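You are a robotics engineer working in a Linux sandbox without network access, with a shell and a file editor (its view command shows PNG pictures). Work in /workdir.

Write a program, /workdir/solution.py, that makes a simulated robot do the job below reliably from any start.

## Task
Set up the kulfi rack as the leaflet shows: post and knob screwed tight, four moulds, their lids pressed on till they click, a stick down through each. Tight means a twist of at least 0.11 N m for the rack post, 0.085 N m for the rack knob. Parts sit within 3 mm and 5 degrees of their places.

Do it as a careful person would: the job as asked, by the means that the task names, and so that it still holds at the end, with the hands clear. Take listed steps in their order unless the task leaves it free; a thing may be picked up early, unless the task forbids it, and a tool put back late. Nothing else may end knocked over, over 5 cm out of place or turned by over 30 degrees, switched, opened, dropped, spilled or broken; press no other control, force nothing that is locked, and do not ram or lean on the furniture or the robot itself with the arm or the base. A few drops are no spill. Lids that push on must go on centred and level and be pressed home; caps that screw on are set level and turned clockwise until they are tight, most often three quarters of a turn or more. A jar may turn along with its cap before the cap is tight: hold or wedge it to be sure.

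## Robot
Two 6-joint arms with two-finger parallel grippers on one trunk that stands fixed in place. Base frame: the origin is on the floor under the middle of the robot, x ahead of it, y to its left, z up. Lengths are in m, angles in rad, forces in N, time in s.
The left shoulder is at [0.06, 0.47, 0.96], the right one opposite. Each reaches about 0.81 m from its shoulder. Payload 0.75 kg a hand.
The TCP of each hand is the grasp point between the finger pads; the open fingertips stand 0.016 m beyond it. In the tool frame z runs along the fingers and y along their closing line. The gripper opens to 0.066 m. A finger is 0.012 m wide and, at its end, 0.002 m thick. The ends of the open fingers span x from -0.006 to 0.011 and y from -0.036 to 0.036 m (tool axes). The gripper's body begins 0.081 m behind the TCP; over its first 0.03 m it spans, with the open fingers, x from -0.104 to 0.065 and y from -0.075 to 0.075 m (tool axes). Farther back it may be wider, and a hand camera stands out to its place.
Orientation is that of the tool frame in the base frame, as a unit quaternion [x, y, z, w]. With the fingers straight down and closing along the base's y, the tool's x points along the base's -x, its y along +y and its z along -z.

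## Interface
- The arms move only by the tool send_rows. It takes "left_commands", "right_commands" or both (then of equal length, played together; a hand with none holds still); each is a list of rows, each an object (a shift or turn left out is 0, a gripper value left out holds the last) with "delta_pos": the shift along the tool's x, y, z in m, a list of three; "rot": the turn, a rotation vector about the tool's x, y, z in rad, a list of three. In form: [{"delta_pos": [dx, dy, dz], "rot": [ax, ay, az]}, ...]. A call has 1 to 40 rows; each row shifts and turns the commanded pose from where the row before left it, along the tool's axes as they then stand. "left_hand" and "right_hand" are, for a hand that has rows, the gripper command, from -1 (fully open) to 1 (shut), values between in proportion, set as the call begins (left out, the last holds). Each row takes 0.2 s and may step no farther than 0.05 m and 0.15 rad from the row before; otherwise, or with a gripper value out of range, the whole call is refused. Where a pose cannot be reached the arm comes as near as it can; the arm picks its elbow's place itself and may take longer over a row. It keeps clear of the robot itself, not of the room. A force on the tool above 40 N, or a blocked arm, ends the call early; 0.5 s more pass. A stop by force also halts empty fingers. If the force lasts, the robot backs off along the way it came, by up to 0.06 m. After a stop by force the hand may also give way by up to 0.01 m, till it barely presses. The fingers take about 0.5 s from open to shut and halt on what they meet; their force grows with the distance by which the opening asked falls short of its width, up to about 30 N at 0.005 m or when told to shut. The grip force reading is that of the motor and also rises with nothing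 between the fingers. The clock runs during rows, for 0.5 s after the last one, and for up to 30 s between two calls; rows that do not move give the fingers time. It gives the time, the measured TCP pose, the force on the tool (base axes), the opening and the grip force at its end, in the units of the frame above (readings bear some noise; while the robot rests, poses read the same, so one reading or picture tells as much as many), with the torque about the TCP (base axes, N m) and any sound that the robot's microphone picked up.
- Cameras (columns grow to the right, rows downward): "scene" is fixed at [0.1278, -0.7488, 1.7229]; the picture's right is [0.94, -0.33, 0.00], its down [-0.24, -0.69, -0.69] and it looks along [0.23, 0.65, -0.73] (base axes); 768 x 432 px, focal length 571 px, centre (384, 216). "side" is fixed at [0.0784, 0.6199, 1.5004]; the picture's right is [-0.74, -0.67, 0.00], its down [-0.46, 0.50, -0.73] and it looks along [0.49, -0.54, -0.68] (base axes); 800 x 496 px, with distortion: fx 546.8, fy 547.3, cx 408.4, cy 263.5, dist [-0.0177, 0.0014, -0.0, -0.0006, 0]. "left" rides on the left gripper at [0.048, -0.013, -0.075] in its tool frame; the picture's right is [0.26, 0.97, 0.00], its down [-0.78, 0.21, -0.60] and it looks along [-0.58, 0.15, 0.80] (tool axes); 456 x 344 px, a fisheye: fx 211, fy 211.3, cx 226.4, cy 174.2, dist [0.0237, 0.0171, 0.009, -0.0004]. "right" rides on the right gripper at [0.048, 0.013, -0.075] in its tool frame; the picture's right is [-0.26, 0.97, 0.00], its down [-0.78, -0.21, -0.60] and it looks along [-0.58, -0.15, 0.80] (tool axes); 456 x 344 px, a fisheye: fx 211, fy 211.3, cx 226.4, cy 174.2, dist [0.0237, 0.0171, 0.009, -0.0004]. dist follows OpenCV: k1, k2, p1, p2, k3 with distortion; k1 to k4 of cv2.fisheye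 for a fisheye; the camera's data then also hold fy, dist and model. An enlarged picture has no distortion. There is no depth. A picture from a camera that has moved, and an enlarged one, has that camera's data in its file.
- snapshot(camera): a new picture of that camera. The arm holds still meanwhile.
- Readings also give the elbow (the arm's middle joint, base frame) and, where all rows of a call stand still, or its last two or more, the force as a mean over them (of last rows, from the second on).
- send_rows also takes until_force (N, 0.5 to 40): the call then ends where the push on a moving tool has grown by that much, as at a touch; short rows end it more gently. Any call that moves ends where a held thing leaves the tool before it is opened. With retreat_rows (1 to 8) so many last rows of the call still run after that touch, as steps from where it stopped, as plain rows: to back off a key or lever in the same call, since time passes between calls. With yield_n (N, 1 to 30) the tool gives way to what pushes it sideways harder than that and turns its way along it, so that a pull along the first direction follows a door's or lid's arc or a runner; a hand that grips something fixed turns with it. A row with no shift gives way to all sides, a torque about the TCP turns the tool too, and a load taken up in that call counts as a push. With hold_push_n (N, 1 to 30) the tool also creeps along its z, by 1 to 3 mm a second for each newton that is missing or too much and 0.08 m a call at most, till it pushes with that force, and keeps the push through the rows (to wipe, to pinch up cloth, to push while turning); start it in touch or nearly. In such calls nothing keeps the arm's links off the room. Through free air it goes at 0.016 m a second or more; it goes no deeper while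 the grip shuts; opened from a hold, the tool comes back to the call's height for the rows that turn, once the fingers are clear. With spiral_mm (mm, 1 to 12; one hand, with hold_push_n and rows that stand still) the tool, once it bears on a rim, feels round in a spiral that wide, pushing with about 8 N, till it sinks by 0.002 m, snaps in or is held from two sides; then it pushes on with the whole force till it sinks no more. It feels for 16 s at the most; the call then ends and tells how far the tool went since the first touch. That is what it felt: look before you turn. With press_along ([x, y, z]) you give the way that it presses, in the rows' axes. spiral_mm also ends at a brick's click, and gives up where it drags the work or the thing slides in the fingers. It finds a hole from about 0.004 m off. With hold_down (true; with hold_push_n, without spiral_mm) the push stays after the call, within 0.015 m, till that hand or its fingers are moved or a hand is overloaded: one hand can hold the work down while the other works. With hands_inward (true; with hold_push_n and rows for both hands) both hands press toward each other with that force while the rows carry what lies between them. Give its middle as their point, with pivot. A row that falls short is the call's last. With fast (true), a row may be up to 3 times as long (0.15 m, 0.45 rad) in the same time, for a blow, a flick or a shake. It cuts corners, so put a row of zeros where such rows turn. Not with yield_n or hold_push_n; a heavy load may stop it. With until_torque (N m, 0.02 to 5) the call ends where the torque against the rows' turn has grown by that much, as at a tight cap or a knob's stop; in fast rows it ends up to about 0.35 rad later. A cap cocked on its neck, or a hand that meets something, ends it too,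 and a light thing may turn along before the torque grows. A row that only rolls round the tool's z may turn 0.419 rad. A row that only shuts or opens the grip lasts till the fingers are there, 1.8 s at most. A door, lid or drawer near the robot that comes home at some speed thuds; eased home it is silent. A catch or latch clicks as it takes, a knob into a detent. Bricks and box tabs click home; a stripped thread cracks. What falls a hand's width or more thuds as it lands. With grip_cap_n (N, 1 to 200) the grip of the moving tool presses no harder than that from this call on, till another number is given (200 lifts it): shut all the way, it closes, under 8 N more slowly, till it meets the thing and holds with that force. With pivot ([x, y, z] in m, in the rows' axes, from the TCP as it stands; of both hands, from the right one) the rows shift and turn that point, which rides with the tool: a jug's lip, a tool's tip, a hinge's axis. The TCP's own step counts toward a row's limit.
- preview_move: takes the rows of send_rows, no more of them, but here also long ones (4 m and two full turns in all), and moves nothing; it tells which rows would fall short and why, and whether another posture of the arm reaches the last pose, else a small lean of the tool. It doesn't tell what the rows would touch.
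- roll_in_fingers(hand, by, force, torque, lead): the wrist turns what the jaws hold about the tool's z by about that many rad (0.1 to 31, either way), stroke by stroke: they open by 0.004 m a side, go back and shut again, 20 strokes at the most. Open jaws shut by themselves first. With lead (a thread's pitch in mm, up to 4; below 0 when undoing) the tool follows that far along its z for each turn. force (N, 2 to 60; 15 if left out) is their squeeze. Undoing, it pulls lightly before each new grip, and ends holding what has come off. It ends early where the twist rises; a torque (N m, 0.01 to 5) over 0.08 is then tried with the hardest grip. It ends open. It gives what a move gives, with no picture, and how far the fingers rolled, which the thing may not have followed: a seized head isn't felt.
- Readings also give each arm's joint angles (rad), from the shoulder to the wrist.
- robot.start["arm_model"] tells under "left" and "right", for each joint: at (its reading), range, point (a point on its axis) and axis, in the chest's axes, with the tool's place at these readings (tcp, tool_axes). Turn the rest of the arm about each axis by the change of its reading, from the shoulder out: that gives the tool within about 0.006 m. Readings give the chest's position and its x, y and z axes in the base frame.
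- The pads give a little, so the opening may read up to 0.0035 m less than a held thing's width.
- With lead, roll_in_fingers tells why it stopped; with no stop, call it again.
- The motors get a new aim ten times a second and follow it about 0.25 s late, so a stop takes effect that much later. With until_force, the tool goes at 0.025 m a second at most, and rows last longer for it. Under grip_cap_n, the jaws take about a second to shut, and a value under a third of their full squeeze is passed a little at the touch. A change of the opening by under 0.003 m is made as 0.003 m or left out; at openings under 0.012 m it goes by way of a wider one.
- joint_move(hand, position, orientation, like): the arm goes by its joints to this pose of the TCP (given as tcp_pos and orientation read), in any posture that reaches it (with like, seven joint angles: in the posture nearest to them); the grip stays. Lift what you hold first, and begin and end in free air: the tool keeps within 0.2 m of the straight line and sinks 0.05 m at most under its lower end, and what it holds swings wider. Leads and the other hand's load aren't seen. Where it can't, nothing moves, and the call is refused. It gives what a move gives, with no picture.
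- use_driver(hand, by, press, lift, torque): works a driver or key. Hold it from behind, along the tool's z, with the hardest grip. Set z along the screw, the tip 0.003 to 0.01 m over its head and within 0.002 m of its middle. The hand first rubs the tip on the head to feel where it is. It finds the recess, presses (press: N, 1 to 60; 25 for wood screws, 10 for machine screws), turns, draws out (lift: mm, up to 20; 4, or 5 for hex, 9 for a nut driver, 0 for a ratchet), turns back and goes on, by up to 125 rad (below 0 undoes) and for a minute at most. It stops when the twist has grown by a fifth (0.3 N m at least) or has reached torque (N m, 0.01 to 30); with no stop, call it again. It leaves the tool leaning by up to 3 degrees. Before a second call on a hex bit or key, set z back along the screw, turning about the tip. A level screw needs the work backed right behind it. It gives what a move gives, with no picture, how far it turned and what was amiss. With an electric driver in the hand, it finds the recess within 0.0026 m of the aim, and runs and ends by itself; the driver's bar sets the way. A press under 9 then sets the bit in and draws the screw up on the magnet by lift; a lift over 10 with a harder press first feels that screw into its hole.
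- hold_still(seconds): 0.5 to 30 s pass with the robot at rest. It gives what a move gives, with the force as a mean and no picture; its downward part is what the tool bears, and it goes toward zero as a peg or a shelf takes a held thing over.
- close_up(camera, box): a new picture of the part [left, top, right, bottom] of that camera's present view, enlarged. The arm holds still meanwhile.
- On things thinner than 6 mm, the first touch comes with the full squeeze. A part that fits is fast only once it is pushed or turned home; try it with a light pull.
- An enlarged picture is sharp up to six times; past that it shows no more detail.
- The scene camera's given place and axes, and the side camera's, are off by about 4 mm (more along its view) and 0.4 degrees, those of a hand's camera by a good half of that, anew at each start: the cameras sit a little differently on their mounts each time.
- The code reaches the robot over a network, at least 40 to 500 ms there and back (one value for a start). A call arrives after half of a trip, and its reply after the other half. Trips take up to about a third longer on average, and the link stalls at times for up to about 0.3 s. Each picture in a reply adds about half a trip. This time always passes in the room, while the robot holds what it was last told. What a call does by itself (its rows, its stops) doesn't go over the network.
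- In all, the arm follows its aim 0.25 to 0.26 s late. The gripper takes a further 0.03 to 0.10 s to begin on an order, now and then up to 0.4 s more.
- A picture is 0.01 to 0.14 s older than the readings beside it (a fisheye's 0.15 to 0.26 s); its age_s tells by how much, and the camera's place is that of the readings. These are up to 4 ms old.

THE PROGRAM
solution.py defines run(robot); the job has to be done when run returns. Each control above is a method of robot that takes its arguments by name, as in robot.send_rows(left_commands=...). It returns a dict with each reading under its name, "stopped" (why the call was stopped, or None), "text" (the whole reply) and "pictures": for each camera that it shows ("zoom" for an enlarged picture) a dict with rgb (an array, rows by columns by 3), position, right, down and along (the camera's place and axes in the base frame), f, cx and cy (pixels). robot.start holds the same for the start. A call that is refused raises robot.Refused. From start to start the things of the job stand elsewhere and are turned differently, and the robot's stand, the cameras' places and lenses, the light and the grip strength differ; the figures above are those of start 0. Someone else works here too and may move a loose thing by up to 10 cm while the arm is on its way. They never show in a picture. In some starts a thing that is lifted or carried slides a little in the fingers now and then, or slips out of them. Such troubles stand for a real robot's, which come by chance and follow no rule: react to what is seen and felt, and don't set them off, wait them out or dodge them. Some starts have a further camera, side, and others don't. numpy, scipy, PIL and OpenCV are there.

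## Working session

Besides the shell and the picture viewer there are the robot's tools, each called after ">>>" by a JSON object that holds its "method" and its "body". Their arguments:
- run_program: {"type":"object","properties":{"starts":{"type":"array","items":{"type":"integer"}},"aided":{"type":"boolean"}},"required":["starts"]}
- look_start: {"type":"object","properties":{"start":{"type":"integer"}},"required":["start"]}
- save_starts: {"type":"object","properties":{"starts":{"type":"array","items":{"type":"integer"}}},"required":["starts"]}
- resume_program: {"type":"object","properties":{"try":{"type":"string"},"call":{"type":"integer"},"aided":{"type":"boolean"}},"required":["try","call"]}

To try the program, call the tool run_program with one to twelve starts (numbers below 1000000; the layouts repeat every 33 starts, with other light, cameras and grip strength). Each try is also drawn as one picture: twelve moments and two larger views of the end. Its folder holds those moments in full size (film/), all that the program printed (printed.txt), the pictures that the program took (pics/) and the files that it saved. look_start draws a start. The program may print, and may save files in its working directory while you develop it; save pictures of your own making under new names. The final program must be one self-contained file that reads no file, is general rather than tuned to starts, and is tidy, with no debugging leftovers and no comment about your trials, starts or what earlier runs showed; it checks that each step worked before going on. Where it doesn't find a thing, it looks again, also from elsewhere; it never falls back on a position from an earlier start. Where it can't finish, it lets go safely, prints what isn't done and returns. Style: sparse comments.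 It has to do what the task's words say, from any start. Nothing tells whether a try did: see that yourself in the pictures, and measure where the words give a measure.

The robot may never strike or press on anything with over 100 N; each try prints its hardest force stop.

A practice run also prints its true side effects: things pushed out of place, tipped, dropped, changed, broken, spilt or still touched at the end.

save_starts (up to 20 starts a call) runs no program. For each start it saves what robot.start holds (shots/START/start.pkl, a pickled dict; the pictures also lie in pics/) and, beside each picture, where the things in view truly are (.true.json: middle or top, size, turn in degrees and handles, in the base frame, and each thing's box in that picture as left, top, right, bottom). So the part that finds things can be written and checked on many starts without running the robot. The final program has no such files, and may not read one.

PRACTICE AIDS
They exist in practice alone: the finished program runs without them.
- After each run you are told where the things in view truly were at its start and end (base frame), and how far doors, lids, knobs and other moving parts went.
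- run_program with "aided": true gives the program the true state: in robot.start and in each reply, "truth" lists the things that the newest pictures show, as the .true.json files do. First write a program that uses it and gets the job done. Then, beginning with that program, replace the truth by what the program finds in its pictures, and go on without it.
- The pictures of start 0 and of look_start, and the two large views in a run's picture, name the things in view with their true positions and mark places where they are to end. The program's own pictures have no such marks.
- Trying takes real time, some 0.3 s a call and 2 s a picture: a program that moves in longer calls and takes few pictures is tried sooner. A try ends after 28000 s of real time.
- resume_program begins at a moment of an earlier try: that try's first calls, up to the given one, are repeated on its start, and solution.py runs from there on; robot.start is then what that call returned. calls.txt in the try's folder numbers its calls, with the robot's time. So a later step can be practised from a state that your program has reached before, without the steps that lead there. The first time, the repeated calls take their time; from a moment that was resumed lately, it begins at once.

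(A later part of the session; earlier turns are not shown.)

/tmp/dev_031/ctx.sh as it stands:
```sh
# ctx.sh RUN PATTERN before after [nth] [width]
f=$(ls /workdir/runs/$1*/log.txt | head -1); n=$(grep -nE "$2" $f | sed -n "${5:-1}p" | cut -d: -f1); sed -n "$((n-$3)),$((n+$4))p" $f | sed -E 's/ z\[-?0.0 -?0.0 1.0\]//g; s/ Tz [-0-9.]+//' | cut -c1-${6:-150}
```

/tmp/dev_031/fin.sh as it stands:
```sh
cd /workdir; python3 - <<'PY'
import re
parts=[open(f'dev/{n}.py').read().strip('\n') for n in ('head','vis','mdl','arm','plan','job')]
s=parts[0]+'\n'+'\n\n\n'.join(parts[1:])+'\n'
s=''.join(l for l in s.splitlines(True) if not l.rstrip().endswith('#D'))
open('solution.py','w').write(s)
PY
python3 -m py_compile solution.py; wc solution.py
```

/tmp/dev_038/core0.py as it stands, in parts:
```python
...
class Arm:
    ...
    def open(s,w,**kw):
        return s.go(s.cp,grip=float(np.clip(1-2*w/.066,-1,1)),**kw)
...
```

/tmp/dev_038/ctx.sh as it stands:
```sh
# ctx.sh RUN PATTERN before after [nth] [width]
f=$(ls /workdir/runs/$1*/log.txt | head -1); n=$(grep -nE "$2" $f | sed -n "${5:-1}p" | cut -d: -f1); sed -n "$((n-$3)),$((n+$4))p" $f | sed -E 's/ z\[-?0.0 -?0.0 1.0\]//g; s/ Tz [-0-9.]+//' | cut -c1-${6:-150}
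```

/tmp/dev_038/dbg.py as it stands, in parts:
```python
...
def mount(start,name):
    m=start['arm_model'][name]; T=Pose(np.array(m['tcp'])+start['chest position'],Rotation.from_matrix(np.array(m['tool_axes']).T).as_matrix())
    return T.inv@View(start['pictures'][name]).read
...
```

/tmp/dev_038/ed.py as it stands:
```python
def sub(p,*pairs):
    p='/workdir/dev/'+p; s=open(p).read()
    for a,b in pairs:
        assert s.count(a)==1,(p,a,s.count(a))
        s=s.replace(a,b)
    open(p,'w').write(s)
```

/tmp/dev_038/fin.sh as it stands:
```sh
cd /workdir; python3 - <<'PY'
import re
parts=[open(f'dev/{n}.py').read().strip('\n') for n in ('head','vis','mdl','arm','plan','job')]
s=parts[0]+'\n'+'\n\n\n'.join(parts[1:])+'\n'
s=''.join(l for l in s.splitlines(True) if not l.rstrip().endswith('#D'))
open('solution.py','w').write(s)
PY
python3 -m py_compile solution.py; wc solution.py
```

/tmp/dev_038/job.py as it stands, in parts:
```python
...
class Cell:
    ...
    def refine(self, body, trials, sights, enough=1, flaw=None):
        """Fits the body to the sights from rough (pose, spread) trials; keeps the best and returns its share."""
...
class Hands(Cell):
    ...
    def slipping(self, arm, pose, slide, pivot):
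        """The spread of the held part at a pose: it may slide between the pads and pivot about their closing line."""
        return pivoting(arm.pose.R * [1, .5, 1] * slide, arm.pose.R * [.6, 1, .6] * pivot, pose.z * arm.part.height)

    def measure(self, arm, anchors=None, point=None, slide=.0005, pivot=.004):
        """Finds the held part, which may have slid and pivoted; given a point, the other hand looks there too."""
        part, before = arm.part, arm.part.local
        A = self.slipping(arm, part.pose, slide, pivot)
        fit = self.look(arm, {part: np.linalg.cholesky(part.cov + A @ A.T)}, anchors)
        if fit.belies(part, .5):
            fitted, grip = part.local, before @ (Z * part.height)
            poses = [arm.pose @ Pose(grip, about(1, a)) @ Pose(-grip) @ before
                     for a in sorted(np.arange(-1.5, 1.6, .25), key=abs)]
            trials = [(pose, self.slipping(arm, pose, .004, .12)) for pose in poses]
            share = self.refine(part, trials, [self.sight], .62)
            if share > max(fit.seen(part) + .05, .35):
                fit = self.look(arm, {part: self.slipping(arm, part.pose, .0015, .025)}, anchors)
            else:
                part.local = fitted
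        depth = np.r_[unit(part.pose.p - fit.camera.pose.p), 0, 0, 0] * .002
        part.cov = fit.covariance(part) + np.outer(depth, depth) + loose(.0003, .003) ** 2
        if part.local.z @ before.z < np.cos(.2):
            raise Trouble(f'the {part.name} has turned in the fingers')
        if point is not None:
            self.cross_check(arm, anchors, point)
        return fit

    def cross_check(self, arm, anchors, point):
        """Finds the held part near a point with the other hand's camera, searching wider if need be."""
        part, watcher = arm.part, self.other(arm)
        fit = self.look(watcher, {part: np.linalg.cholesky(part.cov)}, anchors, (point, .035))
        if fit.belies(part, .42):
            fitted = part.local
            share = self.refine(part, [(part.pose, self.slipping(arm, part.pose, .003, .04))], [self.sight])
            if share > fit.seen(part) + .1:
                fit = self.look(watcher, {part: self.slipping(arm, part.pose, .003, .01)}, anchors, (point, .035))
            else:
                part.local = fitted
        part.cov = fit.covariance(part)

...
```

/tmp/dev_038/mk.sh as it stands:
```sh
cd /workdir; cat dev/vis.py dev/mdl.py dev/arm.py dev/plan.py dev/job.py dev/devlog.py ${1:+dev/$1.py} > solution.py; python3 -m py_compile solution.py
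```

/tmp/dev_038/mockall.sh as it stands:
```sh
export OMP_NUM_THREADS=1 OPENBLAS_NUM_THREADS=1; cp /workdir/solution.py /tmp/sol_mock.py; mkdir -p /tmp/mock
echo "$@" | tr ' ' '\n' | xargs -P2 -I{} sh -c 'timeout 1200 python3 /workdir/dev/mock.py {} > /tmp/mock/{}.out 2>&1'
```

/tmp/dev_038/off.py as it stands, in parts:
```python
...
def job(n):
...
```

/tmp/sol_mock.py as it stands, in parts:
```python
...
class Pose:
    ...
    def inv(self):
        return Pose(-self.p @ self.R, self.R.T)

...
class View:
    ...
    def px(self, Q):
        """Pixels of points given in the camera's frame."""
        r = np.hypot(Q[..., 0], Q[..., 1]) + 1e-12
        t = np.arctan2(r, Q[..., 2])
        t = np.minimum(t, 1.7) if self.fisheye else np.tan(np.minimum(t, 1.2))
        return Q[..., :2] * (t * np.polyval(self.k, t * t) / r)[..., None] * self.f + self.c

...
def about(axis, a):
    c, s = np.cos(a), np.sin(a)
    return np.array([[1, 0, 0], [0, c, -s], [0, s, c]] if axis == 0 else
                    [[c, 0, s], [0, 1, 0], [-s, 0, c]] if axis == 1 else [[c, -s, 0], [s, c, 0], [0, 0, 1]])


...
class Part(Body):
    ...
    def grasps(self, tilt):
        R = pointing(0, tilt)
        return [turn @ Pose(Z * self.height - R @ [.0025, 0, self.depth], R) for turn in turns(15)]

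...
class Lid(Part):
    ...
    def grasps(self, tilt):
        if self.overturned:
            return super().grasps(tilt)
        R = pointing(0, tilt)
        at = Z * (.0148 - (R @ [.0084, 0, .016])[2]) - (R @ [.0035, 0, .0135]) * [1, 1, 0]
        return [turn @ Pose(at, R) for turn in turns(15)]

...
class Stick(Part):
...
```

```bash
cd /workdir; cat > /tmp/e.py <<'E'
exec(open('/workdir/dev/ed.py').read())
sub('job.py',('''    def measure(self, arm, anchors=None''','''    def pivoted(self, arm, held, angles, slide, pivot):
        """Trials (pose, spread) of a part that was held so, and has pivoted by these angles."""
        grip = held @ (Z * arm.part.height)
        poses = [arm.pose @ Pose(grip, about(1, a)) @ Pose(-grip) @ held for a in sorted(angles, key=abs)]
        return [(pose, self.slipping(arm, pose, slide, pivot)) for pose in poses]

    def measure(self, arm, anchors=None'''),
('''            fitted, grip = part.local, before @ (Z * part.height)
            poses = [arm.pose @ Pose(grip, about(1, a)) @ Pose(-grip) @ before
                     for a in sorted(np.arange(-1.5, 1.6, .25), key=abs)]
            trials = [(pose, self.slipping(arm, pose, .004, .12)) for pose in poses]
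''','''            fitted, trials = part.local, self.pivoted(arm, before, np.arange(-1.5, 1.6, .25), .004, .12)
'''),
('''            fitted = part.local
            share = self.refine(part, [(part.pose, self.slipping(arm, part.pose, .003, .04))], [self.sight])
''','''            fitted, angles = part.local, np.linspace(-.16, .16, 5) if isinstance(part, Stick) else [0]
            share = self.refine(part, self.pivoted(arm, fitted, angles, .003, .04), [self.sight], .55)
'''))
E
python3 /tmp/e.py; sh dev/mk.sh; sh dev/mockall.sh 9 4; tail -n 3 /tmp/mock/4.out /tmp/mock/9.out; grep -nE "HIT|TROUBLE" /tmp/mock/4/log.txt /tmp/mock/9/log.txt;  f=/tmp/mock/9/log.txt; n=$(grep -n "## stick 3" $f | head -1 | cut -d: -f1); sed -n "$n,$((n+68))p" $f | grep -E "refine|^over|gives|enter" | cut -c1-150; echo; sh dev/ctx.sh ../../tmp/mock/4 "did not go in" 50 0 1 150 | grep -E "refine|^over|gives|enter|second"
```

```text
==> /tmp/mock/4.out <==
stick 1: the stick did not go in
The kulfi rack is set up.
MOCK 4 placed 14 t 1120 cpu 79 pics 209 hits 1

==> /tmp/mock/9.out <==
knob: tight at 0.25 N m
The kulfi rack is set up.
MOCK 9 placed 14 t 1229 cpu 84 pics 228 hits 0
/tmp/mock/4/log.txt:63:   HIT right tips lid -1.67
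/tmp/mock/4/log.txt:712:TROUBLE the stick did not go in
  refine 1 stick <[446.2 -99.4 885.2] z[-0.126 0.033 0.992]> (0.32 0.33 0.55 0.54 0.29)
over [18.2 -3.4 21.2] [-0.126 0.032 0.992]
over [-1.1 -7.5 10.1] [0.007 0.04 0.999]
over [0 -0.2 7.9] [0 0.005 1]
  gives [0 0 8] [0.001 0.007 1]
over [0.03 -0.01 3] [0.001 0.007 1]
enter [0.1 -0.8 -15.9] [0.002 0.008 1]
  refine 1 stick <[428.2 -95.1 761.7] z[-0.002 0.027 1.0]> (0.78 0.57 0.44) 0.00482 

  refine 1 stick <[414.4 -99.8 883.0] z[-0.035 -0.043 0.998]> (0.78)
over [1.3 11 19] [-0.037 -0.042 0.998]
  refine 1 stick <[412.9 -121.1 878.4] z[0.039 0.035 0.999]> (0.8)
  refine 1 stick <[412.9 -111.3 882.1] z[0.006 0.006 1.0]> (0.63)
over [0 0.8 17.2] [0.003 0.005 1]
over [-0.2 0 9.8] [0.003 0.004 1]
enter [-2.3 -8 8.6] [0.024 0.064 0.998]
```

```bash
cd /workdir; sh dev/ctx.sh ../../tmp/mock/4 "did not go in" 48 0 1 150 | grep -vE "^ \. |go miss"; cat > /tmp/t.py <<'E'
exec(open('/workdir/dev/off.py').read())
J=job(4); s=Stick()
for a in J.arms:
  for t in range(10,70,5):
    held=s.grasps(t)[0].inv; print(a.name,t,[a.lens.px(a.mount.inv@(held@(Z*z))).round() for z in (0,-.01,-.025)])
E
python3 /tmp/t.py | head -12
```

```text
plan Stick right 0.0228 ((1 r) (1.3 r) (1 r) (2.2 r))
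pic 142 r  [0.5 -0.6 0] [-0.1 0.2 0] 584 0.67 (stick <[530.3 -293.0 742.1] z[0.005 -0.001 1.0]> 45 0.49)
pic 143 r  [-0.5 0 0.3] [-0.1 0 -0.1] 552 0.67 (stick <[529.6 -293.2 742.2] z[0.005 -0.004 1.0]> 67 0.63)
at grasp [0.033 -0.01 0.031 0.048 -0.199 -0.078]
   GRASP stick [1.4 -0.2 9.5]
pic 144 r  [0.2 -0.4 -0.1] [0 0.1 0] 675 0.67 (stick <[530.0 -294.6 803.5] z[-0.003 -0.03 1.0]> 76 0.63)
pic 145 r  [-0.5 0.2 0] [0 -0.1 0.1] 514 0.73 (stick <[428.0 -113.3 901.4] z[0.008 -0.029 1.0]> 69 0.82)
watch left True False
pic 146 l  [-0.6 -0.2 0.4] [0 0 0] 725 0.67
pic 147 l zoom [-0.5 -0.7 0] [0 0 0] 194 0.78
pic 148 r  [0.3 0.3 0.1] [0 0 0] 126 0.8 (stick <[413.9 -110.4 884.5] z[0.004 -0.012 1.0]> 78 0.79)
pic 149 l zoom [0 -0.1 0.1] [0 0 0] 249 0.62 (stick <[413.9 -110.4 884.5] z[0.004 -0.012 1.0]> 49 0)
  refine 1 stick <[414.4 -99.8 883.0] z[-0.035 -0.043 0.998]> (0.78)
pic 150 l zoom [0 0 0.1] [0 0 0] 261 0.79 (stick <[414.4 -98.8 883.3] z[-0.037 -0.042 0.998]> 61 0.79)
over [1.3 11 19] [-0.037 -0.042 0.998]
pic 151 r  [0.3 0.2 -0.2] [0 0 0] 138 0.56 (stick <[411.9 -112.7 874.6] z[0.012 0.017 1.0]> 74 0.39)
  refine 1 stick <[412.9 -121.1 878.4] z[0.039 0.035 0.999]> (0.8)
pic 152 r  [0 0.1 -0.1] [0 0 0] 138 0.82 (stick <[413.0 -121.3 878.6] z[0.041 0.031 0.999]> 77 0.82)
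pic 153 l zoom [0 0 0.1] [0 0 0] 253 0.61 (stick <[413.1 -121.3 878.7] z[0.041 0.032 0.999]> 54 0)
  refine 1 stick <[412.9 -111.3 882.1] z[0.006 0.006 1.0]> (0.63)
pic 154 l zoom [0 0 0.1] [0 0 0] 258 0.76 (stick <[413.1 -108.9 881.5] z[0.003 0.005 1.0]> 59 0.67)
over [0 0.8 17.2] [0.003 0.005 1]
over [-0.2 0 9.8] [0.003 0.004 1]
  dip -4.76 [-0.9 -0.5 9.8]
  dip -5.75 [-0.8 -0.5 9.7]
  dip -4.74 [-0.8 -0.5 9.8]
  dip -2.75 [-0.9 -0.5 9.8]
pic 155 r  [-0.1 -0.5 0.3] [0 0 0] 139 0.76 (stick <[409.8 -116.8 874.0] z[0.037 0.043 0.998]> 69 0.74)
pic 156 l zoom [0 0 0] [0 0 0] 270 0.73 (stick <[410.8 -117.8 872.9] z[0.024 0.064 0.998]> 70 0.6)
enter [-2.3 -8 8.6] [0.024 0.064 0.998]
TROUBLE the stick did not go in
left 10 [array([234.,  65.]), array([234.,  62.]), array([234.,  58.])]
left 15 [array([237.,  55.]), array([237.,  51.]), array([237.,  47.])]
left 20 [array([240.,  44.]), array([241.,  40.]), array([241.,  35.])]
left 25 [array([244.,  33.]), array([244.,  29.]), array([245.,  23.])]
left 30 [array([247.,  22.]), array([248.,  18.]), array([249.,  11.])]
left 35 [array([251.,  11.]), array([252.,   6.]), array([253.,  -1.])]
left 40 [array([255.,   0.]), array([256.,  -6.]), array([258., -14.])]
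left 45 [array([260., -11.]), array([261., -18.]), array([263., -27.])]
left 50 [array([264., -23.]), array([266., -31.]), array([268., -41.])]
left 55 [array([269., -35.]), array([271., -44.]), array([274., -55.])]
left 60 [array([275., -48.]), array([277., -58.]), array([280., -71.])]
left 65 [array([281., -62.]), array([284., -72.]), array([287., -87.])]
```

```bash
cd /workdir; rm -rf /tmp/dev_039; cp -r dev /tmp/dev_039; sh dev/fin.sh; python3 dev/lint.py; awk 'length>120' solution.py; cp solution.py /tmp/solution_039.py; sh dev/mockall.sh 7 2; tail -n 3 /tmp/mock/7.out /tmp/mock/2.out
```

```text
  2082  13131 105906 solution.py
unused ['Y', '_', '__matmul__']
undefined []
edges 156 {'eye'}
long []
n>120 0
==> /tmp/mock/7.out <==
knob: tight at 0.25 N m
The kulfi rack is set up.
MOCK 7 placed 14 t 1254 cpu 87 pics 0 hits 2

==> /tmp/mock/2.out <==
stick 2: the stick did not go down
The kulfi rack is set up.
MOCK 2 placed 14 t 1295 cpu 92 pics 0 hits 1
```

>>> {"method": "run_program", "body": {"starts": [1211,1214,1216,1218,1220,1222,1224,1226,1227,1228,1229,1230]}}

```text
start 1211: the program ran to its end; ended at 1119 s after 634 calls; force stops 0; side effects: none; picture: runs/039_start1211/film.png
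truly, at the start (base frame, m): kulfi mould middle [0.486, 0.03, 0.775], turned -90.0 degrees; bamboo stick middle [0.579, -0.3, 0.809], turned -90.0 degrees; kulfi mould middle [0.486, 0.105, 0.775], turned -90.0 degrees; bamboo stick middle [0.579, -0.335, 0.809], turned -90.0 degrees; kulfi mould middle [0.486, 0.18, 0.775], turned -90.0 degrees; bamboo stick middle [0.579, -0.37, 0.809], turned -90.0 degrees; kulfi mould middle [0.486, 0.255, 0.775], turned -90.0 degrees; bamboo stick middle [0.579, -0.405, 0.809], turned -90.0 degrees; rack post middle [0.354, 0.08, 0.796], turned -90.0 degrees; rack knob middle [0.602, 0.156, 0.757], turned -165.0 degrees; mould lid middle [0.57, -0.479, 0.753], turned 162.0 degrees; mould lid middle [0.656, -0.353, 0.751], turned -129.0 degrees; mould lid middle [0.359, -0.038, 0.753], turned 95.0 degrees; mould lid middle [0.659, -0.139, 0.75], turned 113.0 degrees; kulfi rack middle [0.519, -0.12, 0.794], turned -90.0 degrees; green parts board middle [0.469, -0.12, 0.756], turned -90.0 degrees
truly, at the end (base frame, m): kulfi mould middle [0.338, -0.045, 0.804], turned -168.0 degrees; bamboo stick middle [0.39, -0.138, 0.827], turned 0.0 degrees; kulfi mould middle [0.412, -0.065, 0.804], turned 178.0 degrees; bamboo stick middle [0.318, -0.118, 0.827], turned 166.0 degrees; kulfi mould middle [0.318, -0.119, 0.804], turned -30.0 degrees; bamboo stick middle [0.337, -0.046, 0.828], turned -149.0 degrees; kulfi mould middle [0.391, -0.138, 0.804], turned 52.0 degrees; bamboo stick middle [0.412, -0.065, 0.827], turned -59.0 degrees; rack post middle [0.364, -0.092, 0.893], turned 30.0 degrees; rack knob middle [0.364, -0.092, 0.953], turned -136.0 degrees; mould lid middle [0.412, -0.065, 0.853], turned -94.0 degrees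; mould lid middle [0.318, -0.119, 0.853], turned -115.0 degrees; mould lid middle [0.338, -0.045, 0.853], turned 20.0 degrees; mould lid middle [0.391, -0.138, 0.853], turned -140.0 degrees; kulfi rack middle [0.364, -0.092, 0.794], turned -15.0 degrees; green parts board middle [0.469, -0.12, 0.756], turned -90.0 degrees
post: tight at 0.45 N m
knob: tight at 0.50 N m
The kulfi rack is set up.

start 1214: the program ran to its end; ended at 1102 s after 626 calls; force stops 0; side effects: none; picture: runs/039_start1214/film.png
truly, at the start (base frame, m): kulfi mould middle [0.486, 0.13, 0.775], turned -90.0 degrees; bamboo stick middle [0.579, -0.2, 0.809], turned -90.0 degrees; kulfi mould middle [0.486, 0.205, 0.775], turned -90.0 degrees; bamboo stick middle [0.579, -0.235, 0.809], turned -90.0 degrees; kulfi mould middle [0.486, 0.28, 0.775], turned -90.0 degrees; bamboo stick middle [0.579, -0.27, 0.809], turned -90.0 degrees; kulfi mould middle [0.486, 0.355, 0.775], turned -90.0 degrees; bamboo stick middle [0.579, -0.305, 0.809], turned -90.0 degrees; rack post middle [0.354, 0.18, 0.796], turned -90.0 degrees; rack knob middle [0.575, 0.111, 0.757], turned -93.0 degrees; mould lid middle [0.575, -0.402, 0.753], turned -85.0 degrees; mould lid middle [0.361, -0.076, 0.753], turned 177.0 degrees; mould lid middle [0.354, -0.339, 0.753], turned 15.0 degrees; mould lid middle [0.377, -0.248, 0.753], turned -20.0 degrees; kulfi rack middle [0.519, -0.02, 0.794], turned -90.0 degrees; green parts board middle [0.469, -0.02, 0.756], turned -90.0 degrees
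truly, at the end (base frame, m): kulfi mould middle [0.354, -0.046, 0.804], turned -172.0 degrees; bamboo stick middle [0.331, -0.118, 0.827], turned -109.0 degrees; kulfi mould middle [0.406, -0.141, 0.804], turned -7.0 degrees; bamboo stick middle [0.405, -0.141, 0.828], turned -60.0 degrees; kulfi mould middle [0.428, -0.067, 0.804], turned 117.0 degrees; bamboo stick middle [0.353, -0.046, 0.827], turned 173.0 degrees; kulfi mould middle [0.332, -0.118, 0.804], turned 31.0 degrees; bamboo stick middle [0.428, -0.067, 0.827], turned -53.0 degrees; rack post middle [0.38, -0.094, 0.893], turned 13.0 degrees; rack knob middle [0.38, -0.094, 0.953], turned 25.0 degrees; mould lid middle [0.428, -0.067, 0.853], turned -28.0 degrees; mould lid middle [0.354, -0.046, 0.853], turned 97.0 degrees; mould lid middle [0.406, -0.141, 0.853], turned 175.0 degrees; mould lid middle [0.332, -0.118, 0.853], turned -107.0 degrees; kulfi rack middle [0.38, -0.094, 0.794], turned 73.0 degrees
post: tight at 0.42 N m
knob: tight at 0.48 N m
stick 1: the stick did not go in
The kulfi rack is set up.

start 1216: the program ran to its end; ended at 1076 s after 620 calls; force stops 0; side effects: none; picture: runs/039_start1216/film.png
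truly, at the start (base frame, m): kulfi mould middle [0.386, 0.13, 0.775], turned -90.0 degrees; bamboo stick middle [0.479, -0.2, 0.809], turned -90.0 degrees; kulfi mould middle [0.386, 0.205, 0.775], turned -90.0 degrees; bamboo stick middle [0.479, -0.235, 0.809], turned -90.0 degrees; kulfi mould middle [0.386, 0.28, 0.775], turned -90.0 degrees; bamboo stick middle [0.479, -0.27, 0.809], turned -90.0 degrees; kulfi mould middle [0.386, 0.355, 0.775], turned -90.0 degrees; bamboo stick middle [0.479, -0.305, 0.809], turned -90.0 degrees; rack post middle [0.254, 0.18, 0.796], turned -90.0 degrees; rack knob middle [0.293, 0.112, 0.757], turned -105.0 degrees; mould lid middle [0.273, -0.056, 0.753], turned -164.0 degrees; mould lid middle [0.207, -0.358, 0.753], turned 158.0 degrees; mould lid middle [0.393, -0.361, 0.753], turned -81.0 degrees; mould lid middle [0.444, -0.148, 0.753], turned 119.0 degrees; kulfi rack middle [0.419, -0.02, 0.794], turned -90.0 degrees; green parts board middle [0.369, -0.02, 0.756], turned -90.0 degrees
truly, at the end (base frame, m): kulfi mould middle [0.333, -0.053, 0.804], turned 177.0 degrees; bamboo stick middle [0.311, -0.125, 0.827], turned -62.0 degrees; kulfi mould middle [0.407, -0.08, 0.804], turned 87.0 degrees; bamboo stick middle [0.407, -0.081, 0.827], turned -45.0 degrees; kulfi mould middle [0.383, -0.15, 0.804], turned 47.0 degrees; bamboo stick middle [0.383, -0.15, 0.827], turned 13.0 degrees; kulfi mould middle [0.311, -0.127, 0.804], turned 26.0 degrees; bamboo stick middle [0.333, -0.053, 0.827], turned 179.0 degrees; rack post middle [0.358, -0.102, 0.893], turned -18.0 degrees; rack knob middle [0.358, -0.102, 0.953], turned 102.0 degrees; mould lid middle [0.383, -0.15, 0.853], turned -131.0 degrees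; mould lid middle [0.311, -0.127, 0.853], turned 4.0 degrees; mould lid middle [0.333, -0.053, 0.853], turned -52.0 degrees; mould lid middle [0.407, -0.08, 0.853], turned -150.0 degrees; kulfi rack middle [0.358, -0.102, 0.794], turned 72.0 degrees; stock pot lid middle [0.704, -0.55, 0.944], turned -78.0 degrees
post: the fingers missed the post
post: tight at 0.24 N m
knob: tight at 0.42 N m
The kulfi rack is set up.

start 1218: the program ran to its end; ended at 1123 s after 613 calls; force stops 0; side effects: none; picture: runs/039_start1218/film.png
truly, at the start (base frame, m): kulfi mould middle [0.386, 0.13, 0.775], turned -90.0 degrees; bamboo stick middle [0.479, -0.2, 0.809], turned -90.0 degrees; kulfi mould middle [0.386, 0.205, 0.775], turned -90.0 degrees; bamboo stick middle [0.479, -0.235, 0.809], turned -90.0 degrees; kulfi mould middle [0.386, 0.28, 0.775], turned -90.0 degrees; bamboo stick middle [0.479, -0.27, 0.809], turned -90.0 degrees; kulfi mould middle [0.386, 0.355, 0.775], turned -90.0 degrees; bamboo stick middle [0.479, -0.305, 0.809], turned -90.0 degrees; rack post middle [0.254, 0.18, 0.796], turned -90.0 degrees; rack knob middle [0.488, 0.375, 0.757], turned 109.0 degrees; mould lid middle [0.307, -0.166, 0.753], turned 21.0 degrees; mould lid middle [0.365, -0.277, 0.753], turned 175.0 degrees; mould lid middle [0.406, -0.374, 0.753], turned 127.0 degrees; mould lid middle [0.565, -0.142, 0.748], turned 177.0 degrees; kulfi rack middle [0.419, -0.02, 0.794], turned -90.0 degrees; green parts board middle [0.369, -0.02, 0.756], turned -90.0 degrees
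truly, at the end (base frame, m): kulfi mould middle [0.328, -0.056, 0.804], turned -79.0 degrees; bamboo stick middle [0.307, -0.132, 0.828], turned -87.0 degrees; kulfi mould middle [0.402, -0.079, 0.804], turned 109.0 degrees; bamboo stick middle [0.329, -0.056, 0.827], turned 162.0 degrees; kulfi mould middle [0.38, -0.152, 0.804], turned -2.0 degrees; bamboo stick middle [0.379, -0.153, 0.827], turned 13.0 degrees; kulfi mould middle [0.307, -0.131, 0.804], turned 28.0 degrees; bamboo stick middle [0.401, -0.079, 0.828], turned -33.0 degrees; rack post middle [0.354, -0.104, 0.893], turned 73.0 degrees; rack knob middle [0.354, -0.104, 0.953], turned -60.0 degrees; mould lid middle [0.38, -0.152, 0.853], turned 39.0 degrees; mould lid middle [0.402, -0.079, 0.853], turned -139.0 degrees; mould lid middle [0.328, -0.056, 0.853], turned 152.0 degrees; mould lid middle [0.307, -0.131, 0.853], turned 173.0 degrees; kulfi rack middle [0.354, -0.104, 0.794], turned 73.0 degrees; stock pot lid middle [0.704, -0.55, 0.944], turned -78.0 degrees
post: tight at 0.24 N m
knob: tight at 0.37 N m
The kulfi rack is set up.

start 1220: the program ran to its end; ended at 1373 s after 620 calls; force stops 0; side effects: none; picture: runs/039_start1220/film.png
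truly, at the start (base frame, m): kulfi mould middle [0.436, 0.08, 0.775], turned -90.0 degrees; bamboo stick middle [0.529, -0.25, 0.809], turned -90.0 degrees; kulfi mould middle [0.436, 0.155, 0.775], turned -90.0 degrees; bamboo stick middle [0.529, -0.285, 0.809], turned -90.0 degrees; kulfi mould middle [0.436, 0.23, 0.775], turned -90.0 degrees; bamboo stick middle [0.529, -0.32, 0.809], turned -90.0 degrees; kulfi mould middle [0.436, 0.305, 0.775], turned -90.0 degrees; bamboo stick middle [0.529, -0.355, 0.809], turned -90.0 degrees; rack post middle [0.304, 0.13, 0.796], turned -90.0 degrees; rack knob middle [0.245, 0.069, 0.757], turned 8.0 degrees; mould lid middle [0.338, -0.426, 0.753], turned -25.0 degrees; mould lid middle [0.442, -0.242, 0.753], turned 161.0 degrees; mould lid middle [0.55, -0.419, 0.753], turned 179.0 degrees; mould lid middle [0.597, -0.304, 0.753], turned 147.0 degrees; kulfi rack middle [0.469, -0.07, 0.794], turned -90.0 degrees; green parts board middle [0.419, -0.07, 0.756], turned -90.0 degrees
truly, at the end (base frame, m): kulfi mould middle [0.333, -0.044, 0.804], turned -79.0 degrees; bamboo stick middle [0.404, -0.066, 0.827], turned 45.0 degrees; kulfi mould middle [0.405, -0.065, 0.804], turned 118.0 degrees; bamboo stick middle [0.333, -0.043, 0.827], turned 172.0 degrees; kulfi mould middle [0.383, -0.136, 0.804], turned -3.0 degrees; bamboo stick middle [0.383, -0.137, 0.827], turned -47.0 degrees; kulfi mould middle [0.312, -0.116, 0.804], turned 47.0 degrees; bamboo stick middle [0.312, -0.116, 0.827], turned -152.0 degrees; rack post middle [0.358, -0.09, 0.893], turned 88.0 degrees; rack knob middle [0.358, -0.09, 0.953], turned 7.0 degrees; mould lid middle [0.383, -0.136, 0.853], turned -26.0 degrees; mould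 lid middle [0.333, -0.044, 0.853], turned 56.0 degrees; mould lid middle [0.405, -0.065, 0.853], turned -117.0 degrees; mould lid middle [0.312, -0.116, 0.853], turned -84.0 degrees; kulfi rack middle [0.358, -0.09, 0.794], turned 74.0 degrees
post: tight at 0.37 N m
knob: tight at 0.50 N m
lid 4: the lid has left the fingers
The kulfi rack is set up.

start 1222: the program ran to its end; ended at 1130 s after 633 calls; force stops 0; side effects: none; picture: runs/039_start1222/film.png
truly, at the start (base frame, m): kulfi mould middle [0.486, 0.03, 0.775], turned -90.0 degrees; bamboo stick middle [0.579, -0.3, 0.809], turned -90.0 degrees; kulfi mould middle [0.486, 0.105, 0.775], turned -90.0 degrees; bamboo stick middle [0.579, -0.335, 0.809], turned -90.0 degrees; kulfi mould middle [0.486, 0.18, 0.775], turned -90.0 degrees; bamboo stick middle [0.579, -0.37, 0.809], turned -90.0 degrees; kulfi mould middle [0.486, 0.255, 0.775], turned -90.0 degrees; bamboo stick middle [0.579, -0.405, 0.809], turned -90.0 degrees; rack post middle [0.354, 0.08, 0.796], turned -90.0 degrees; rack knob middle [0.586, 0.248, 0.757], turned 98.0 degrees; mould lid middle [0.324, -0.468, 0.753], turned -102.0 degrees; mould lid middle [0.338, -0.368, 0.753], turned -56.0 degrees; mould lid middle [0.674, -0.246, 0.747], turned 178.0 degrees; mould lid middle [0.376, -0.173, 0.753], turned 74.0 degrees; kulfi rack middle [0.519, -0.12, 0.794], turned -90.0 degrees; green parts board middle [0.469, -0.12, 0.756], turned -90.0 degrees
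truly, at the end (base frame, m): kulfi mould middle [0.33, -0.063, 0.804], turned -168.0 degrees; bamboo stick middle [0.38, -0.157, 0.827], turned 39.0 degrees; kulfi mould middle [0.402, -0.083, 0.804], turned 147.0 degrees; bamboo stick middle [0.402, -0.084, 0.827], turned -62.0 degrees; kulfi mould middle [0.38, -0.156, 0.804], turned 58.0 degrees; bamboo stick middle [0.329, -0.062, 0.827], turned 161.0 degrees; kulfi mould middle [0.31, -0.135, 0.804], turned -32.0 degrees; bamboo stick middle [0.309, -0.135, 0.828], turned -73.0 degrees; rack post middle [0.356, -0.11, 0.893], turned -19.0 degrees; rack knob middle [0.356, -0.11, 0.953], turned -128.0 degrees; mould lid middle [0.38, -0.156, 0.853], turned 75.0 degrees; mould lid middle [0.33, -0.063, 0.853], turned -29.0 degrees; mould lid middle [0.31, -0.135, 0.853], turned -169.0 degrees; mould lid middle [0.402, -0.083, 0.853], turned 166.0 degrees; kulfi rack middle [0.356, -0.11, 0.794], turned -17.0 degrees
post: tight at 0.36 N m
knob: tight at 0.47 N m
The kulfi rack is set up.

start 1224: the program ran to its end; ended at 1090 s after 644 calls; force stops 0; side effects: none; picture: runs/039_start1224/film.png
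truly, at the start (base frame, m): kulfi mould middle [0.436, 0.13, 0.775], turned -90.0 degrees; bamboo stick middle [0.529, -0.2, 0.809], turned -90.0 degrees; kulfi mould middle [0.436, 0.205, 0.775], turned -90.0 degrees; bamboo stick middle [0.529, -0.235, 0.809], turned -90.0 degrees; kulfi mould middle [0.436, 0.28, 0.775], turned -90.0 degrees; bamboo stick middle [0.529, -0.27, 0.809], turned -90.0 degrees; kulfi mould middle [0.436, 0.355, 0.775], turned -90.0 degrees; bamboo stick middle [0.529, -0.305, 0.809], turned -90.0 degrees; rack post middle [0.304, 0.18, 0.796], turned -90.0 degrees; rack knob middle [0.27, 0.277, 0.757], turned 28.0 degrees; mould lid middle [0.442, -0.226, 0.753], turned -99.0 degrees; mould lid middle [0.424, -0.384, 0.753], turned 153.0 degrees; mould lid middle [0.612, -0.172, 0.749], turned 100.0 degrees; mould lid middle [0.321, -0.071, 0.753], turned -9.0 degrees; kulfi rack middle [0.469, -0.02, 0.794], turned -90.0 degrees; green parts board middle [0.419, -0.02, 0.756], turned -90.0 degrees
truly, at the end (base frame, m): kulfi mould middle [0.337, -0.053, 0.804], turned -77.0 degrees; bamboo stick middle [0.316, -0.125, 0.827], turned -71.0 degrees; kulfi mould middle [0.389, -0.147, 0.804], turned 9.0 degrees; bamboo stick middle [0.337, -0.052, 0.827], turned 158.0 degrees; kulfi mould middle [0.411, -0.074, 0.804], turned 88.0 degrees; bamboo stick middle [0.389, -0.147, 0.827], turned 35.0 degrees; kulfi mould middle [0.317, -0.125, 0.804], turned 32.0 degrees; bamboo stick middle [0.411, -0.074, 0.828], turned -67.0 degrees; rack post middle [0.362, -0.1, 0.893], turned 14.0 degrees; rack knob middle [0.362, -0.1, 0.953], turned -94.0 degrees; mould lid middle [0.411, -0.074, 0.853], turned -29.0 degrees; mould lid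 middle [0.337, -0.053, 0.853], turned 58.0 degrees; mould lid middle [0.317, -0.125, 0.853], turned 126.0 degrees; mould lid middle [0.389, -0.147, 0.853], turned 5.0 degrees; kulfi rack middle [0.362, -0.1, 0.794], turned 74.0 degrees
post: tight at 0.38 N m
knob: tight at 0.65 N m
mould 2: the mould has turned in the fingers
lid 2: the lid did not go in
The kulfi rack is set up.

start 1226: the program ran to its end; ended at 1339 s after 694 calls; force stops 0; side effects: none; picture: runs/039_start1226/film.png
truly, at the start (base frame, m): kulfi mould middle [0.386, 0.13, 0.775], turned -90.0 degrees; bamboo stick middle [0.479, -0.2, 0.809], turned -90.0 degrees; kulfi mould middle [0.386, 0.205, 0.775], turned -90.0 degrees; bamboo stick middle [0.479, -0.235, 0.809], turned -90.0 degrees; kulfi mould middle [0.386, 0.28, 0.775], turned -90.0 degrees; bamboo stick middle [0.479, -0.27, 0.809], turned -90.0 degrees; kulfi mould middle [0.386, 0.355, 0.775], turned -90.0 degrees; bamboo stick middle [0.479, -0.305, 0.809], turned -90.0 degrees; rack post middle [0.254, 0.18, 0.796], turned -90.0 degrees; rack knob middle [0.285, 0.099, 0.757], turned -107.0 degrees; mould lid middle [0.546, -0.276, 0.753], turned -77.0 degrees; mould lid middle [0.242, -0.346, 0.753], turned -35.0 degrees; mould lid middle [0.406, -0.215, 0.753], turned -81.0 degrees; mould lid middle [0.556, -0.071, 0.751], turned -75.0 degrees; kulfi rack middle [0.419, -0.02, 0.794], turned -90.0 degrees; green parts board middle [0.369, -0.02, 0.756], turned -90.0 degrees
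truly, at the end (base frame, m): kulfi mould middle [0.329, -0.037, 0.804], turned -89.0 degrees; bamboo stick middle [0.328, -0.036, 0.827], turned -68.0 degrees; kulfi mould middle [0.405, -0.054, 0.804], turned 121.0 degrees; bamboo stick middle [0.405, -0.055, 0.827], turned 42.0 degrees; kulfi mould middle [0.385, -0.13, 0.804], turned 0.0 degrees; bamboo stick middle [0.384, -0.13, 0.827], turned 82.0 degrees; kulfi mould middle [0.313, -0.11, 0.804], turned 31.0 degrees; bamboo stick middle [0.313, -0.11, 0.828], turned -88.0 degrees; rack post middle [0.357, -0.083, 0.893], turned 121.0 degrees; rack knob middle [0.357, -0.083, 0.953], turned 60.0 degrees; mould lid middle [0.329, -0.037, 0.853], turned 146.0 degrees; mould lid middle [0.313, -0.11, 0.853], turned -154.0 degrees; mould lid middle [0.405, -0.054, 0.853], turned -22.0 degrees; mould lid middle [0.385, -0.13, 0.853], turned 52.0 degrees; kulfi rack middle [0.357, -0.083, 0.794], turned 77.0 degrees; stock pot lid middle [0.704, -0.55, 0.944], turned -78.0 degrees
post: tight at 0.25 N m
knob: tight at 0.69 N m
lid 3: a lid has moved
lid 3: the lid did not go in
stick 2: the stick did not go in
stick 2: the stick did not go in
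The kulfi rack is set up.

start 1227: the program ran to its end; ended at 1255 s after 652 calls; force stops 0; side effects: none; picture: runs/039_start1227/film.png
truly, at the start (base frame, m): kulfi mould middle [0.436, 0.13, 0.775], turned -90.0 degrees; bamboo stick middle [0.529, -0.2, 0.809], turned -90.0 degrees; kulfi mould middle [0.436, 0.205, 0.775], turned -90.0 degrees; bamboo stick middle [0.529, -0.235, 0.809], turned -90.0 degrees; kulfi mould middle [0.436, 0.28, 0.775], turned -90.0 degrees; bamboo stick middle [0.529, -0.27, 0.809], turned -90.0 degrees; kulfi mould middle [0.436, 0.355, 0.775], turned -90.0 degrees; bamboo stick middle [0.529, -0.305, 0.809], turned -90.0 degrees; rack post middle [0.304, 0.18, 0.796], turned -90.0 degrees; rack knob middle [0.287, 0.316, 0.757], turned -46.0 degrees; mould lid middle [0.269, -0.155, 0.753], turned 158.0 degrees; mould lid middle [0.586, -0.232, 0.753], turned 150.0 degrees; mould lid middle [0.322, 0.058, 0.753], turned -80.0 degrees; mould lid middle [0.404, -0.347, 0.753], turned -107.0 degrees; kulfi rack middle [0.469, -0.02, 0.794], turned -90.0 degrees; green parts board middle [0.419, -0.02, 0.756], turned -90.0 degrees
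truly, at the end (base frame, m): kulfi mould middle [0.344, -0.032, 0.804], turned -74.0 degrees; bamboo stick middle [0.344, -0.033, 0.827], turned 179.0 degrees; kulfi mould middle [0.412, -0.07, 0.804], turned 73.0 degrees; bamboo stick middle [0.413, -0.07, 0.827], turned 126.0 degrees; kulfi mould middle [0.375, -0.138, 0.804], turned 19.0 degrees; bamboo stick middle [0.375, -0.137, 0.827], turned -69.0 degrees; kulfi mould middle [0.307, -0.1, 0.804], turned 15.0 degrees; bamboo stick middle [0.306, -0.1, 0.828], turned -52.0 degrees; rack post middle [0.359, -0.086, 0.893], turned 20.0 degrees; rack knob middle [0.359, -0.086, 0.953], turned 165.0 degrees; mould lid middle [0.375, -0.138, 0.853], turned 165.0 degrees; mould lid middle [0.307, -0.1, 0.853], turned 152.0 degrees; mould lid middle [0.412, -0.07, 0.853], turned -82.0 degrees; mould lid middle [0.344, -0.032, 0.853], turned -81.0 degrees; kulfi rack middle [0.359, -0.086, 0.794], turned 61.0 degrees
post: tight at 0.27 N m
knob: tight at 0.42 N m
The kulfi rack is set up.

start 1228: the program ran to its end; ended at 1170 s after 630 calls; force stops 0; side effects: none; picture: runs/039_start1228/film.png
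truly, at the start (base frame, m): kulfi mould middle [0.486, 0.03, 0.775], turned -90.0 degrees; bamboo stick middle [0.579, -0.3, 0.809], turned -90.0 degrees; kulfi mould middle [0.486, 0.105, 0.775], turned -90.0 degrees; bamboo stick middle [0.579, -0.335, 0.809], turned -90.0 degrees; kulfi mould middle [0.486, 0.18, 0.775], turned -90.0 degrees; bamboo stick middle [0.579, -0.37, 0.809], turned -90.0 degrees; kulfi mould middle [0.486, 0.255, 0.775], turned -90.0 degrees; bamboo stick middle [0.579, -0.405, 0.809], turned -90.0 degrees; rack post middle [0.354, 0.08, 0.796], turned -90.0 degrees; rack knob middle [0.364, 0.243, 0.757], turned 70.0 degrees; mould lid middle [0.364, -0.181, 0.753], turned -26.0 degrees; mould lid middle [0.385, -0.056, 0.753], turned 132.0 degrees; mould lid middle [0.644, -0.343, 0.753], turned 88.0 degrees; mould lid middle [0.668, -0.219, 0.748], turned -1.0 degrees; kulfi rack middle [0.519, -0.12, 0.794], turned -90.0 degrees; green parts board middle [0.469, -0.12, 0.756], turned -90.0 degrees
truly, at the end (base frame, m): kulfi mould middle [0.332, -0.057, 0.804], turned -168.0 degrees; bamboo stick middle [0.405, -0.078, 0.827], turned 88.0 degrees; kulfi mould middle [0.382, -0.152, 0.804], turned 88.0 degrees; bamboo stick middle [0.309, -0.131, 0.827], turned 172.0 degrees; kulfi mould middle [0.309, -0.131, 0.804], turned -2.0 degrees; bamboo stick middle [0.332, -0.057, 0.827], turned -57.0 degrees; kulfi mould middle [0.404, -0.079, 0.804], turned 78.0 degrees; bamboo stick middle [0.382, -0.152, 0.827], turned 1.0 degrees; rack post middle [0.358, -0.105, 0.893], turned 29.0 degrees; rack knob middle [0.358, -0.105, 0.953], turned 172.0 degrees; mould lid middle [0.404, -0.079, 0.853], turned 20.0 degrees; mould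 lid middle [0.332, -0.057, 0.853], turned 79.0 degrees; mould lid middle [0.309, -0.131, 0.853], turned 117.0 degrees; mould lid middle [0.382, -0.152, 0.853], turned 151.0 degrees; kulfi rack middle [0.358, -0.105, 0.794], turned -17.0 degrees
post: tight at 0.46 N m
knob: tight at 0.42 N m
The kulfi rack is set up.

start 1229: the program ran to its end; ended at 1220 s after 665 calls; force stops 0; side effects: none; picture: runs/039_start1229/film.png
truly, at the start (base frame, m): kulfi mould middle [0.436, 0.13, 0.775], turned -90.0 degrees; bamboo stick middle [0.529, -0.2, 0.809], turned -90.0 degrees; kulfi mould middle [0.436, 0.205, 0.775], turned -90.0 degrees; bamboo stick middle [0.529, -0.235, 0.809], turned -90.0 degrees; kulfi mould middle [0.436, 0.28, 0.775], turned -90.0 degrees; bamboo stick middle [0.529, -0.27, 0.809], turned -90.0 degrees; kulfi mould middle [0.436, 0.355, 0.775], turned -90.0 degrees; bamboo stick middle [0.529, -0.305, 0.809], turned -90.0 degrees; rack post middle [0.304, 0.18, 0.796], turned -90.0 degrees; rack knob middle [0.259, 0.117, 0.757], turned 135.0 degrees; mould lid middle [0.266, -0.284, 0.753], turned -179.0 degrees; mould lid middle [0.622, -0.161, 0.747], turned 121.0 degrees; mould lid middle [0.342, -0.332, 0.753], turned -99.0 degrees; mould lid middle [0.352, -0.092, 0.753], turned -8.0 degrees; kulfi rack middle [0.469, -0.02, 0.794], turned -90.0 degrees; green parts board middle [0.419, -0.02, 0.756], turned -90.0 degrees
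truly, at the end (base frame, m): kulfi mould middle [0.33, -0.047, 0.804], turned -76.0 degrees; bamboo stick middle [0.33, -0.047, 0.827], turned 159.0 degrees; kulfi mould middle [0.382, -0.139, 0.804], turned 90.0 degrees; bamboo stick middle [0.404, -0.067, 0.828], turned 89.0 degrees; kulfi mould middle [0.309, -0.12, 0.804], turned -26.0 degrees; bamboo stick middle [0.383, -0.14, 0.827], turned -47.0 degrees; kulfi mould middle [0.404, -0.067, 0.804], turned 80.0 degrees; bamboo stick middle [0.308, -0.12, 0.827], turned -68.0 degrees; rack post middle [0.356, -0.094, 0.893], turned -90.0 degrees; rack knob middle [0.356, -0.094, 0.953], turned -135.0 degrees; mould lid middle [0.382, -0.139, 0.853], turned 167.0 degrees; mould lid middle [0.309, -0.12, 0.853], turned 33.0 degrees; mould lid middle [0.404, -0.067, 0.853], turned 99.0 degrees; mould lid middle [0.33, -0.047, 0.853], turned -83.0 degrees; kulfi rack middle [0.356, -0.094, 0.794], turned -15.0 degrees
finding the parts: a lid is not to be found
post: the rack is not where it was
post: tight at 0.34 N m
knob: tight at 0.54 N m
lid 4: the lid did not click
lid 4: the lid has turned in the fingers
The kulfi rack is set up.

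start 1230: the program ran to its end; ended at 1460 s after 724 calls; force stops 0; side effects: none; picture: runs/039_start1230/film.png
truly, at the start (base frame, m): kulfi mould middle [0.536, -0.02, 0.775], turned -90.0 degrees; bamboo stick middle [0.629, -0.35, 0.809], turned -90.0 degrees; kulfi mould middle [0.536, 0.055, 0.775], turned -90.0 degrees; bamboo stick middle [0.629, -0.385, 0.809], turned -90.0 degrees; kulfi mould middle [0.536, 0.13, 0.775], turned -90.0 degrees; bamboo stick middle [0.629, -0.42, 0.809], turned -90.0 degrees; kulfi mould middle [0.536, 0.205, 0.775], turned -90.0 degrees; bamboo stick middle [0.629, -0.455, 0.809], turned -90.0 degrees; rack post middle [0.404, 0.03, 0.796], turned -90.0 degrees; rack knob middle [0.373, 0.112, 0.757], turned 137.0 degrees; mould lid middle [0.598, -0.552, 0.753], turned -33.0 degrees; mould lid middle [0.397, -0.229, 0.753], turned -131.0 degrees; mould lid middle [0.393, -0.04, 0.753], turned 140.0 degrees; mould lid middle [0.71, -0.453, 0.749], turned 80.0 degrees; dish brush middle [-0.05, -0.848, 0.93], turned 180.0 degrees; green parts board middle [0.519, -0.17, 0.756], turned -90.0 degrees
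truly, at the end (base frame, m): kulfi mould middle [0.401, -0.202, 0.804], turned -41.0 degrees; bamboo stick middle [0.402, -0.201, 0.827], turned 61.0 degrees; kulfi mould middle [0.359, -0.139, 0.804], turned -71.0 degrees; bamboo stick middle [0.463, -0.161, 0.828], turned -44.0 degrees; kulfi mould middle [0.421, -0.096, 0.804], turned -141.0 degrees; bamboo stick middle [0.421, -0.096, 0.827], turned -177.0 degrees; kulfi mould middle [0.464, -0.161, 0.804], turned 123.0 degrees; bamboo stick middle [0.359, -0.139, 0.827], turned 170.0 degrees; rack post middle [0.41, -0.15, 0.893], turned 139.0 degrees; rack knob middle [0.41, -0.15, 0.953], turned -9.0 degrees; mould lid middle [0.421, -0.096, 0.853], turned -104.0 degrees; mould lid middle [0.359, -0.139, 0.853], turned 160.0 degrees; mould lid middle [0.464, -0.161, 0.853], turned 145.0 degrees; mould lid middle [0.401, -0.202, 0.853], turned -177.0 degrees; kulfi rack middle [0.41, -0.15, 0.794], turned 123.0 degrees; green parts board middle [0.519, -0.17, 0.756], turned -90.0 degrees
post: tight at 0.22 N m
knob: tight at 0.45 N m
The kulfi rack is set up.
```

```bash
cd /workdir; cmp solution.py runs/039_start1229/solution.py && echo same; ls runs/039_start1229; head -c 600 runs/039_start1229/calls.txt; echo; for d in runs/039_*; do echo $d $(grep -oE "heard: [a-z, ]+" $d/calls.txt | sort | uniq -c | tr '\n' ' '); done; grep -n "^MOULD\|^RACK\|^HOLES\|^LID" -A2 dev/mdl.py | cut -c1-160
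```

```text
same
calls.txt
film
film.png
pics
printed.txt
solution.py
1 0.9 s joint_move
2 1.9 s joint_move
3 2.9 s snapshot
4 3.5 s snapshot
5 3.9 s snapshot
6 4.5 s snapshot
7 5.1 s snapshot
8 5.5 s snapshot
9 6.0 s snapshot
10 6.5 s snapshot
11 14.3 s send_rows
12 14.6 s snapshot
13 18.9 s send_rows
14 22.7 s send_rows
15 22.9 s snapshot
16 27.3 s send_rows
17 27.5 s snapshot
18 28.2 s snapshot
19 31.6 s send_rows
20 31.8 s snapshot
21 32.8 s snapshot
22 37.8 s send_rows
23 38.0 s snapshot
24 38.4 s snapshot
25 38.8 s snapshot
26 39.3 s snapshot
27 39.8 s snapshot
28 40.1 s snapshot
29 44.8 s send_rows
30 45.0 s snapshot
31 45.6 s snapshot
32 53.2 s send_rows
runs/039_start1211
runs/039_start1214
runs/039_start1216
runs/039_start1218
runs/039_start1220
runs/039_start1222
runs/039_start1224
runs/039_start1226
runs/039_start1227
runs/039_start1228
runs/039_start1229
runs/039_start1230
8:HOLES = [(i * .038, j * .038) for i in (-1, 1) for j in (-1, 1)]
9:RACK = ([box(STEEL, (-.072, .072), (-.072, .072), (PLATE - .0025, PLATE), holes=HOLES, bore=.0214),
10-         box(STEEL, (-.072, .072), (-.072, .072), (0, .005)), Cone(STEEL, PLATE, .105, .0025)]
11-        + [Cone(STEEL, .005, PLATE - .0025, .003, at=(i * .0665, j * .0665)) for i in (-1, 1) for j in (-1, 1)])
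--
16:MOULD = turned(STEEL, (-82.8, 0, 8.1, 20.8), (0, 2.9, 26), (2.9, 14.4, 21.9))
17:LID = turned(PINK, (0, 9.8, 25.3), (9.8, 14, 24.9), (14, 22.3, 7.3))
18-STICK = turned(BAMBOO, (0, 135, 2.5))
19-BOARD = [box(GREEN, (-.18, .18), (-.43, .43), (-.012, 0))]
```

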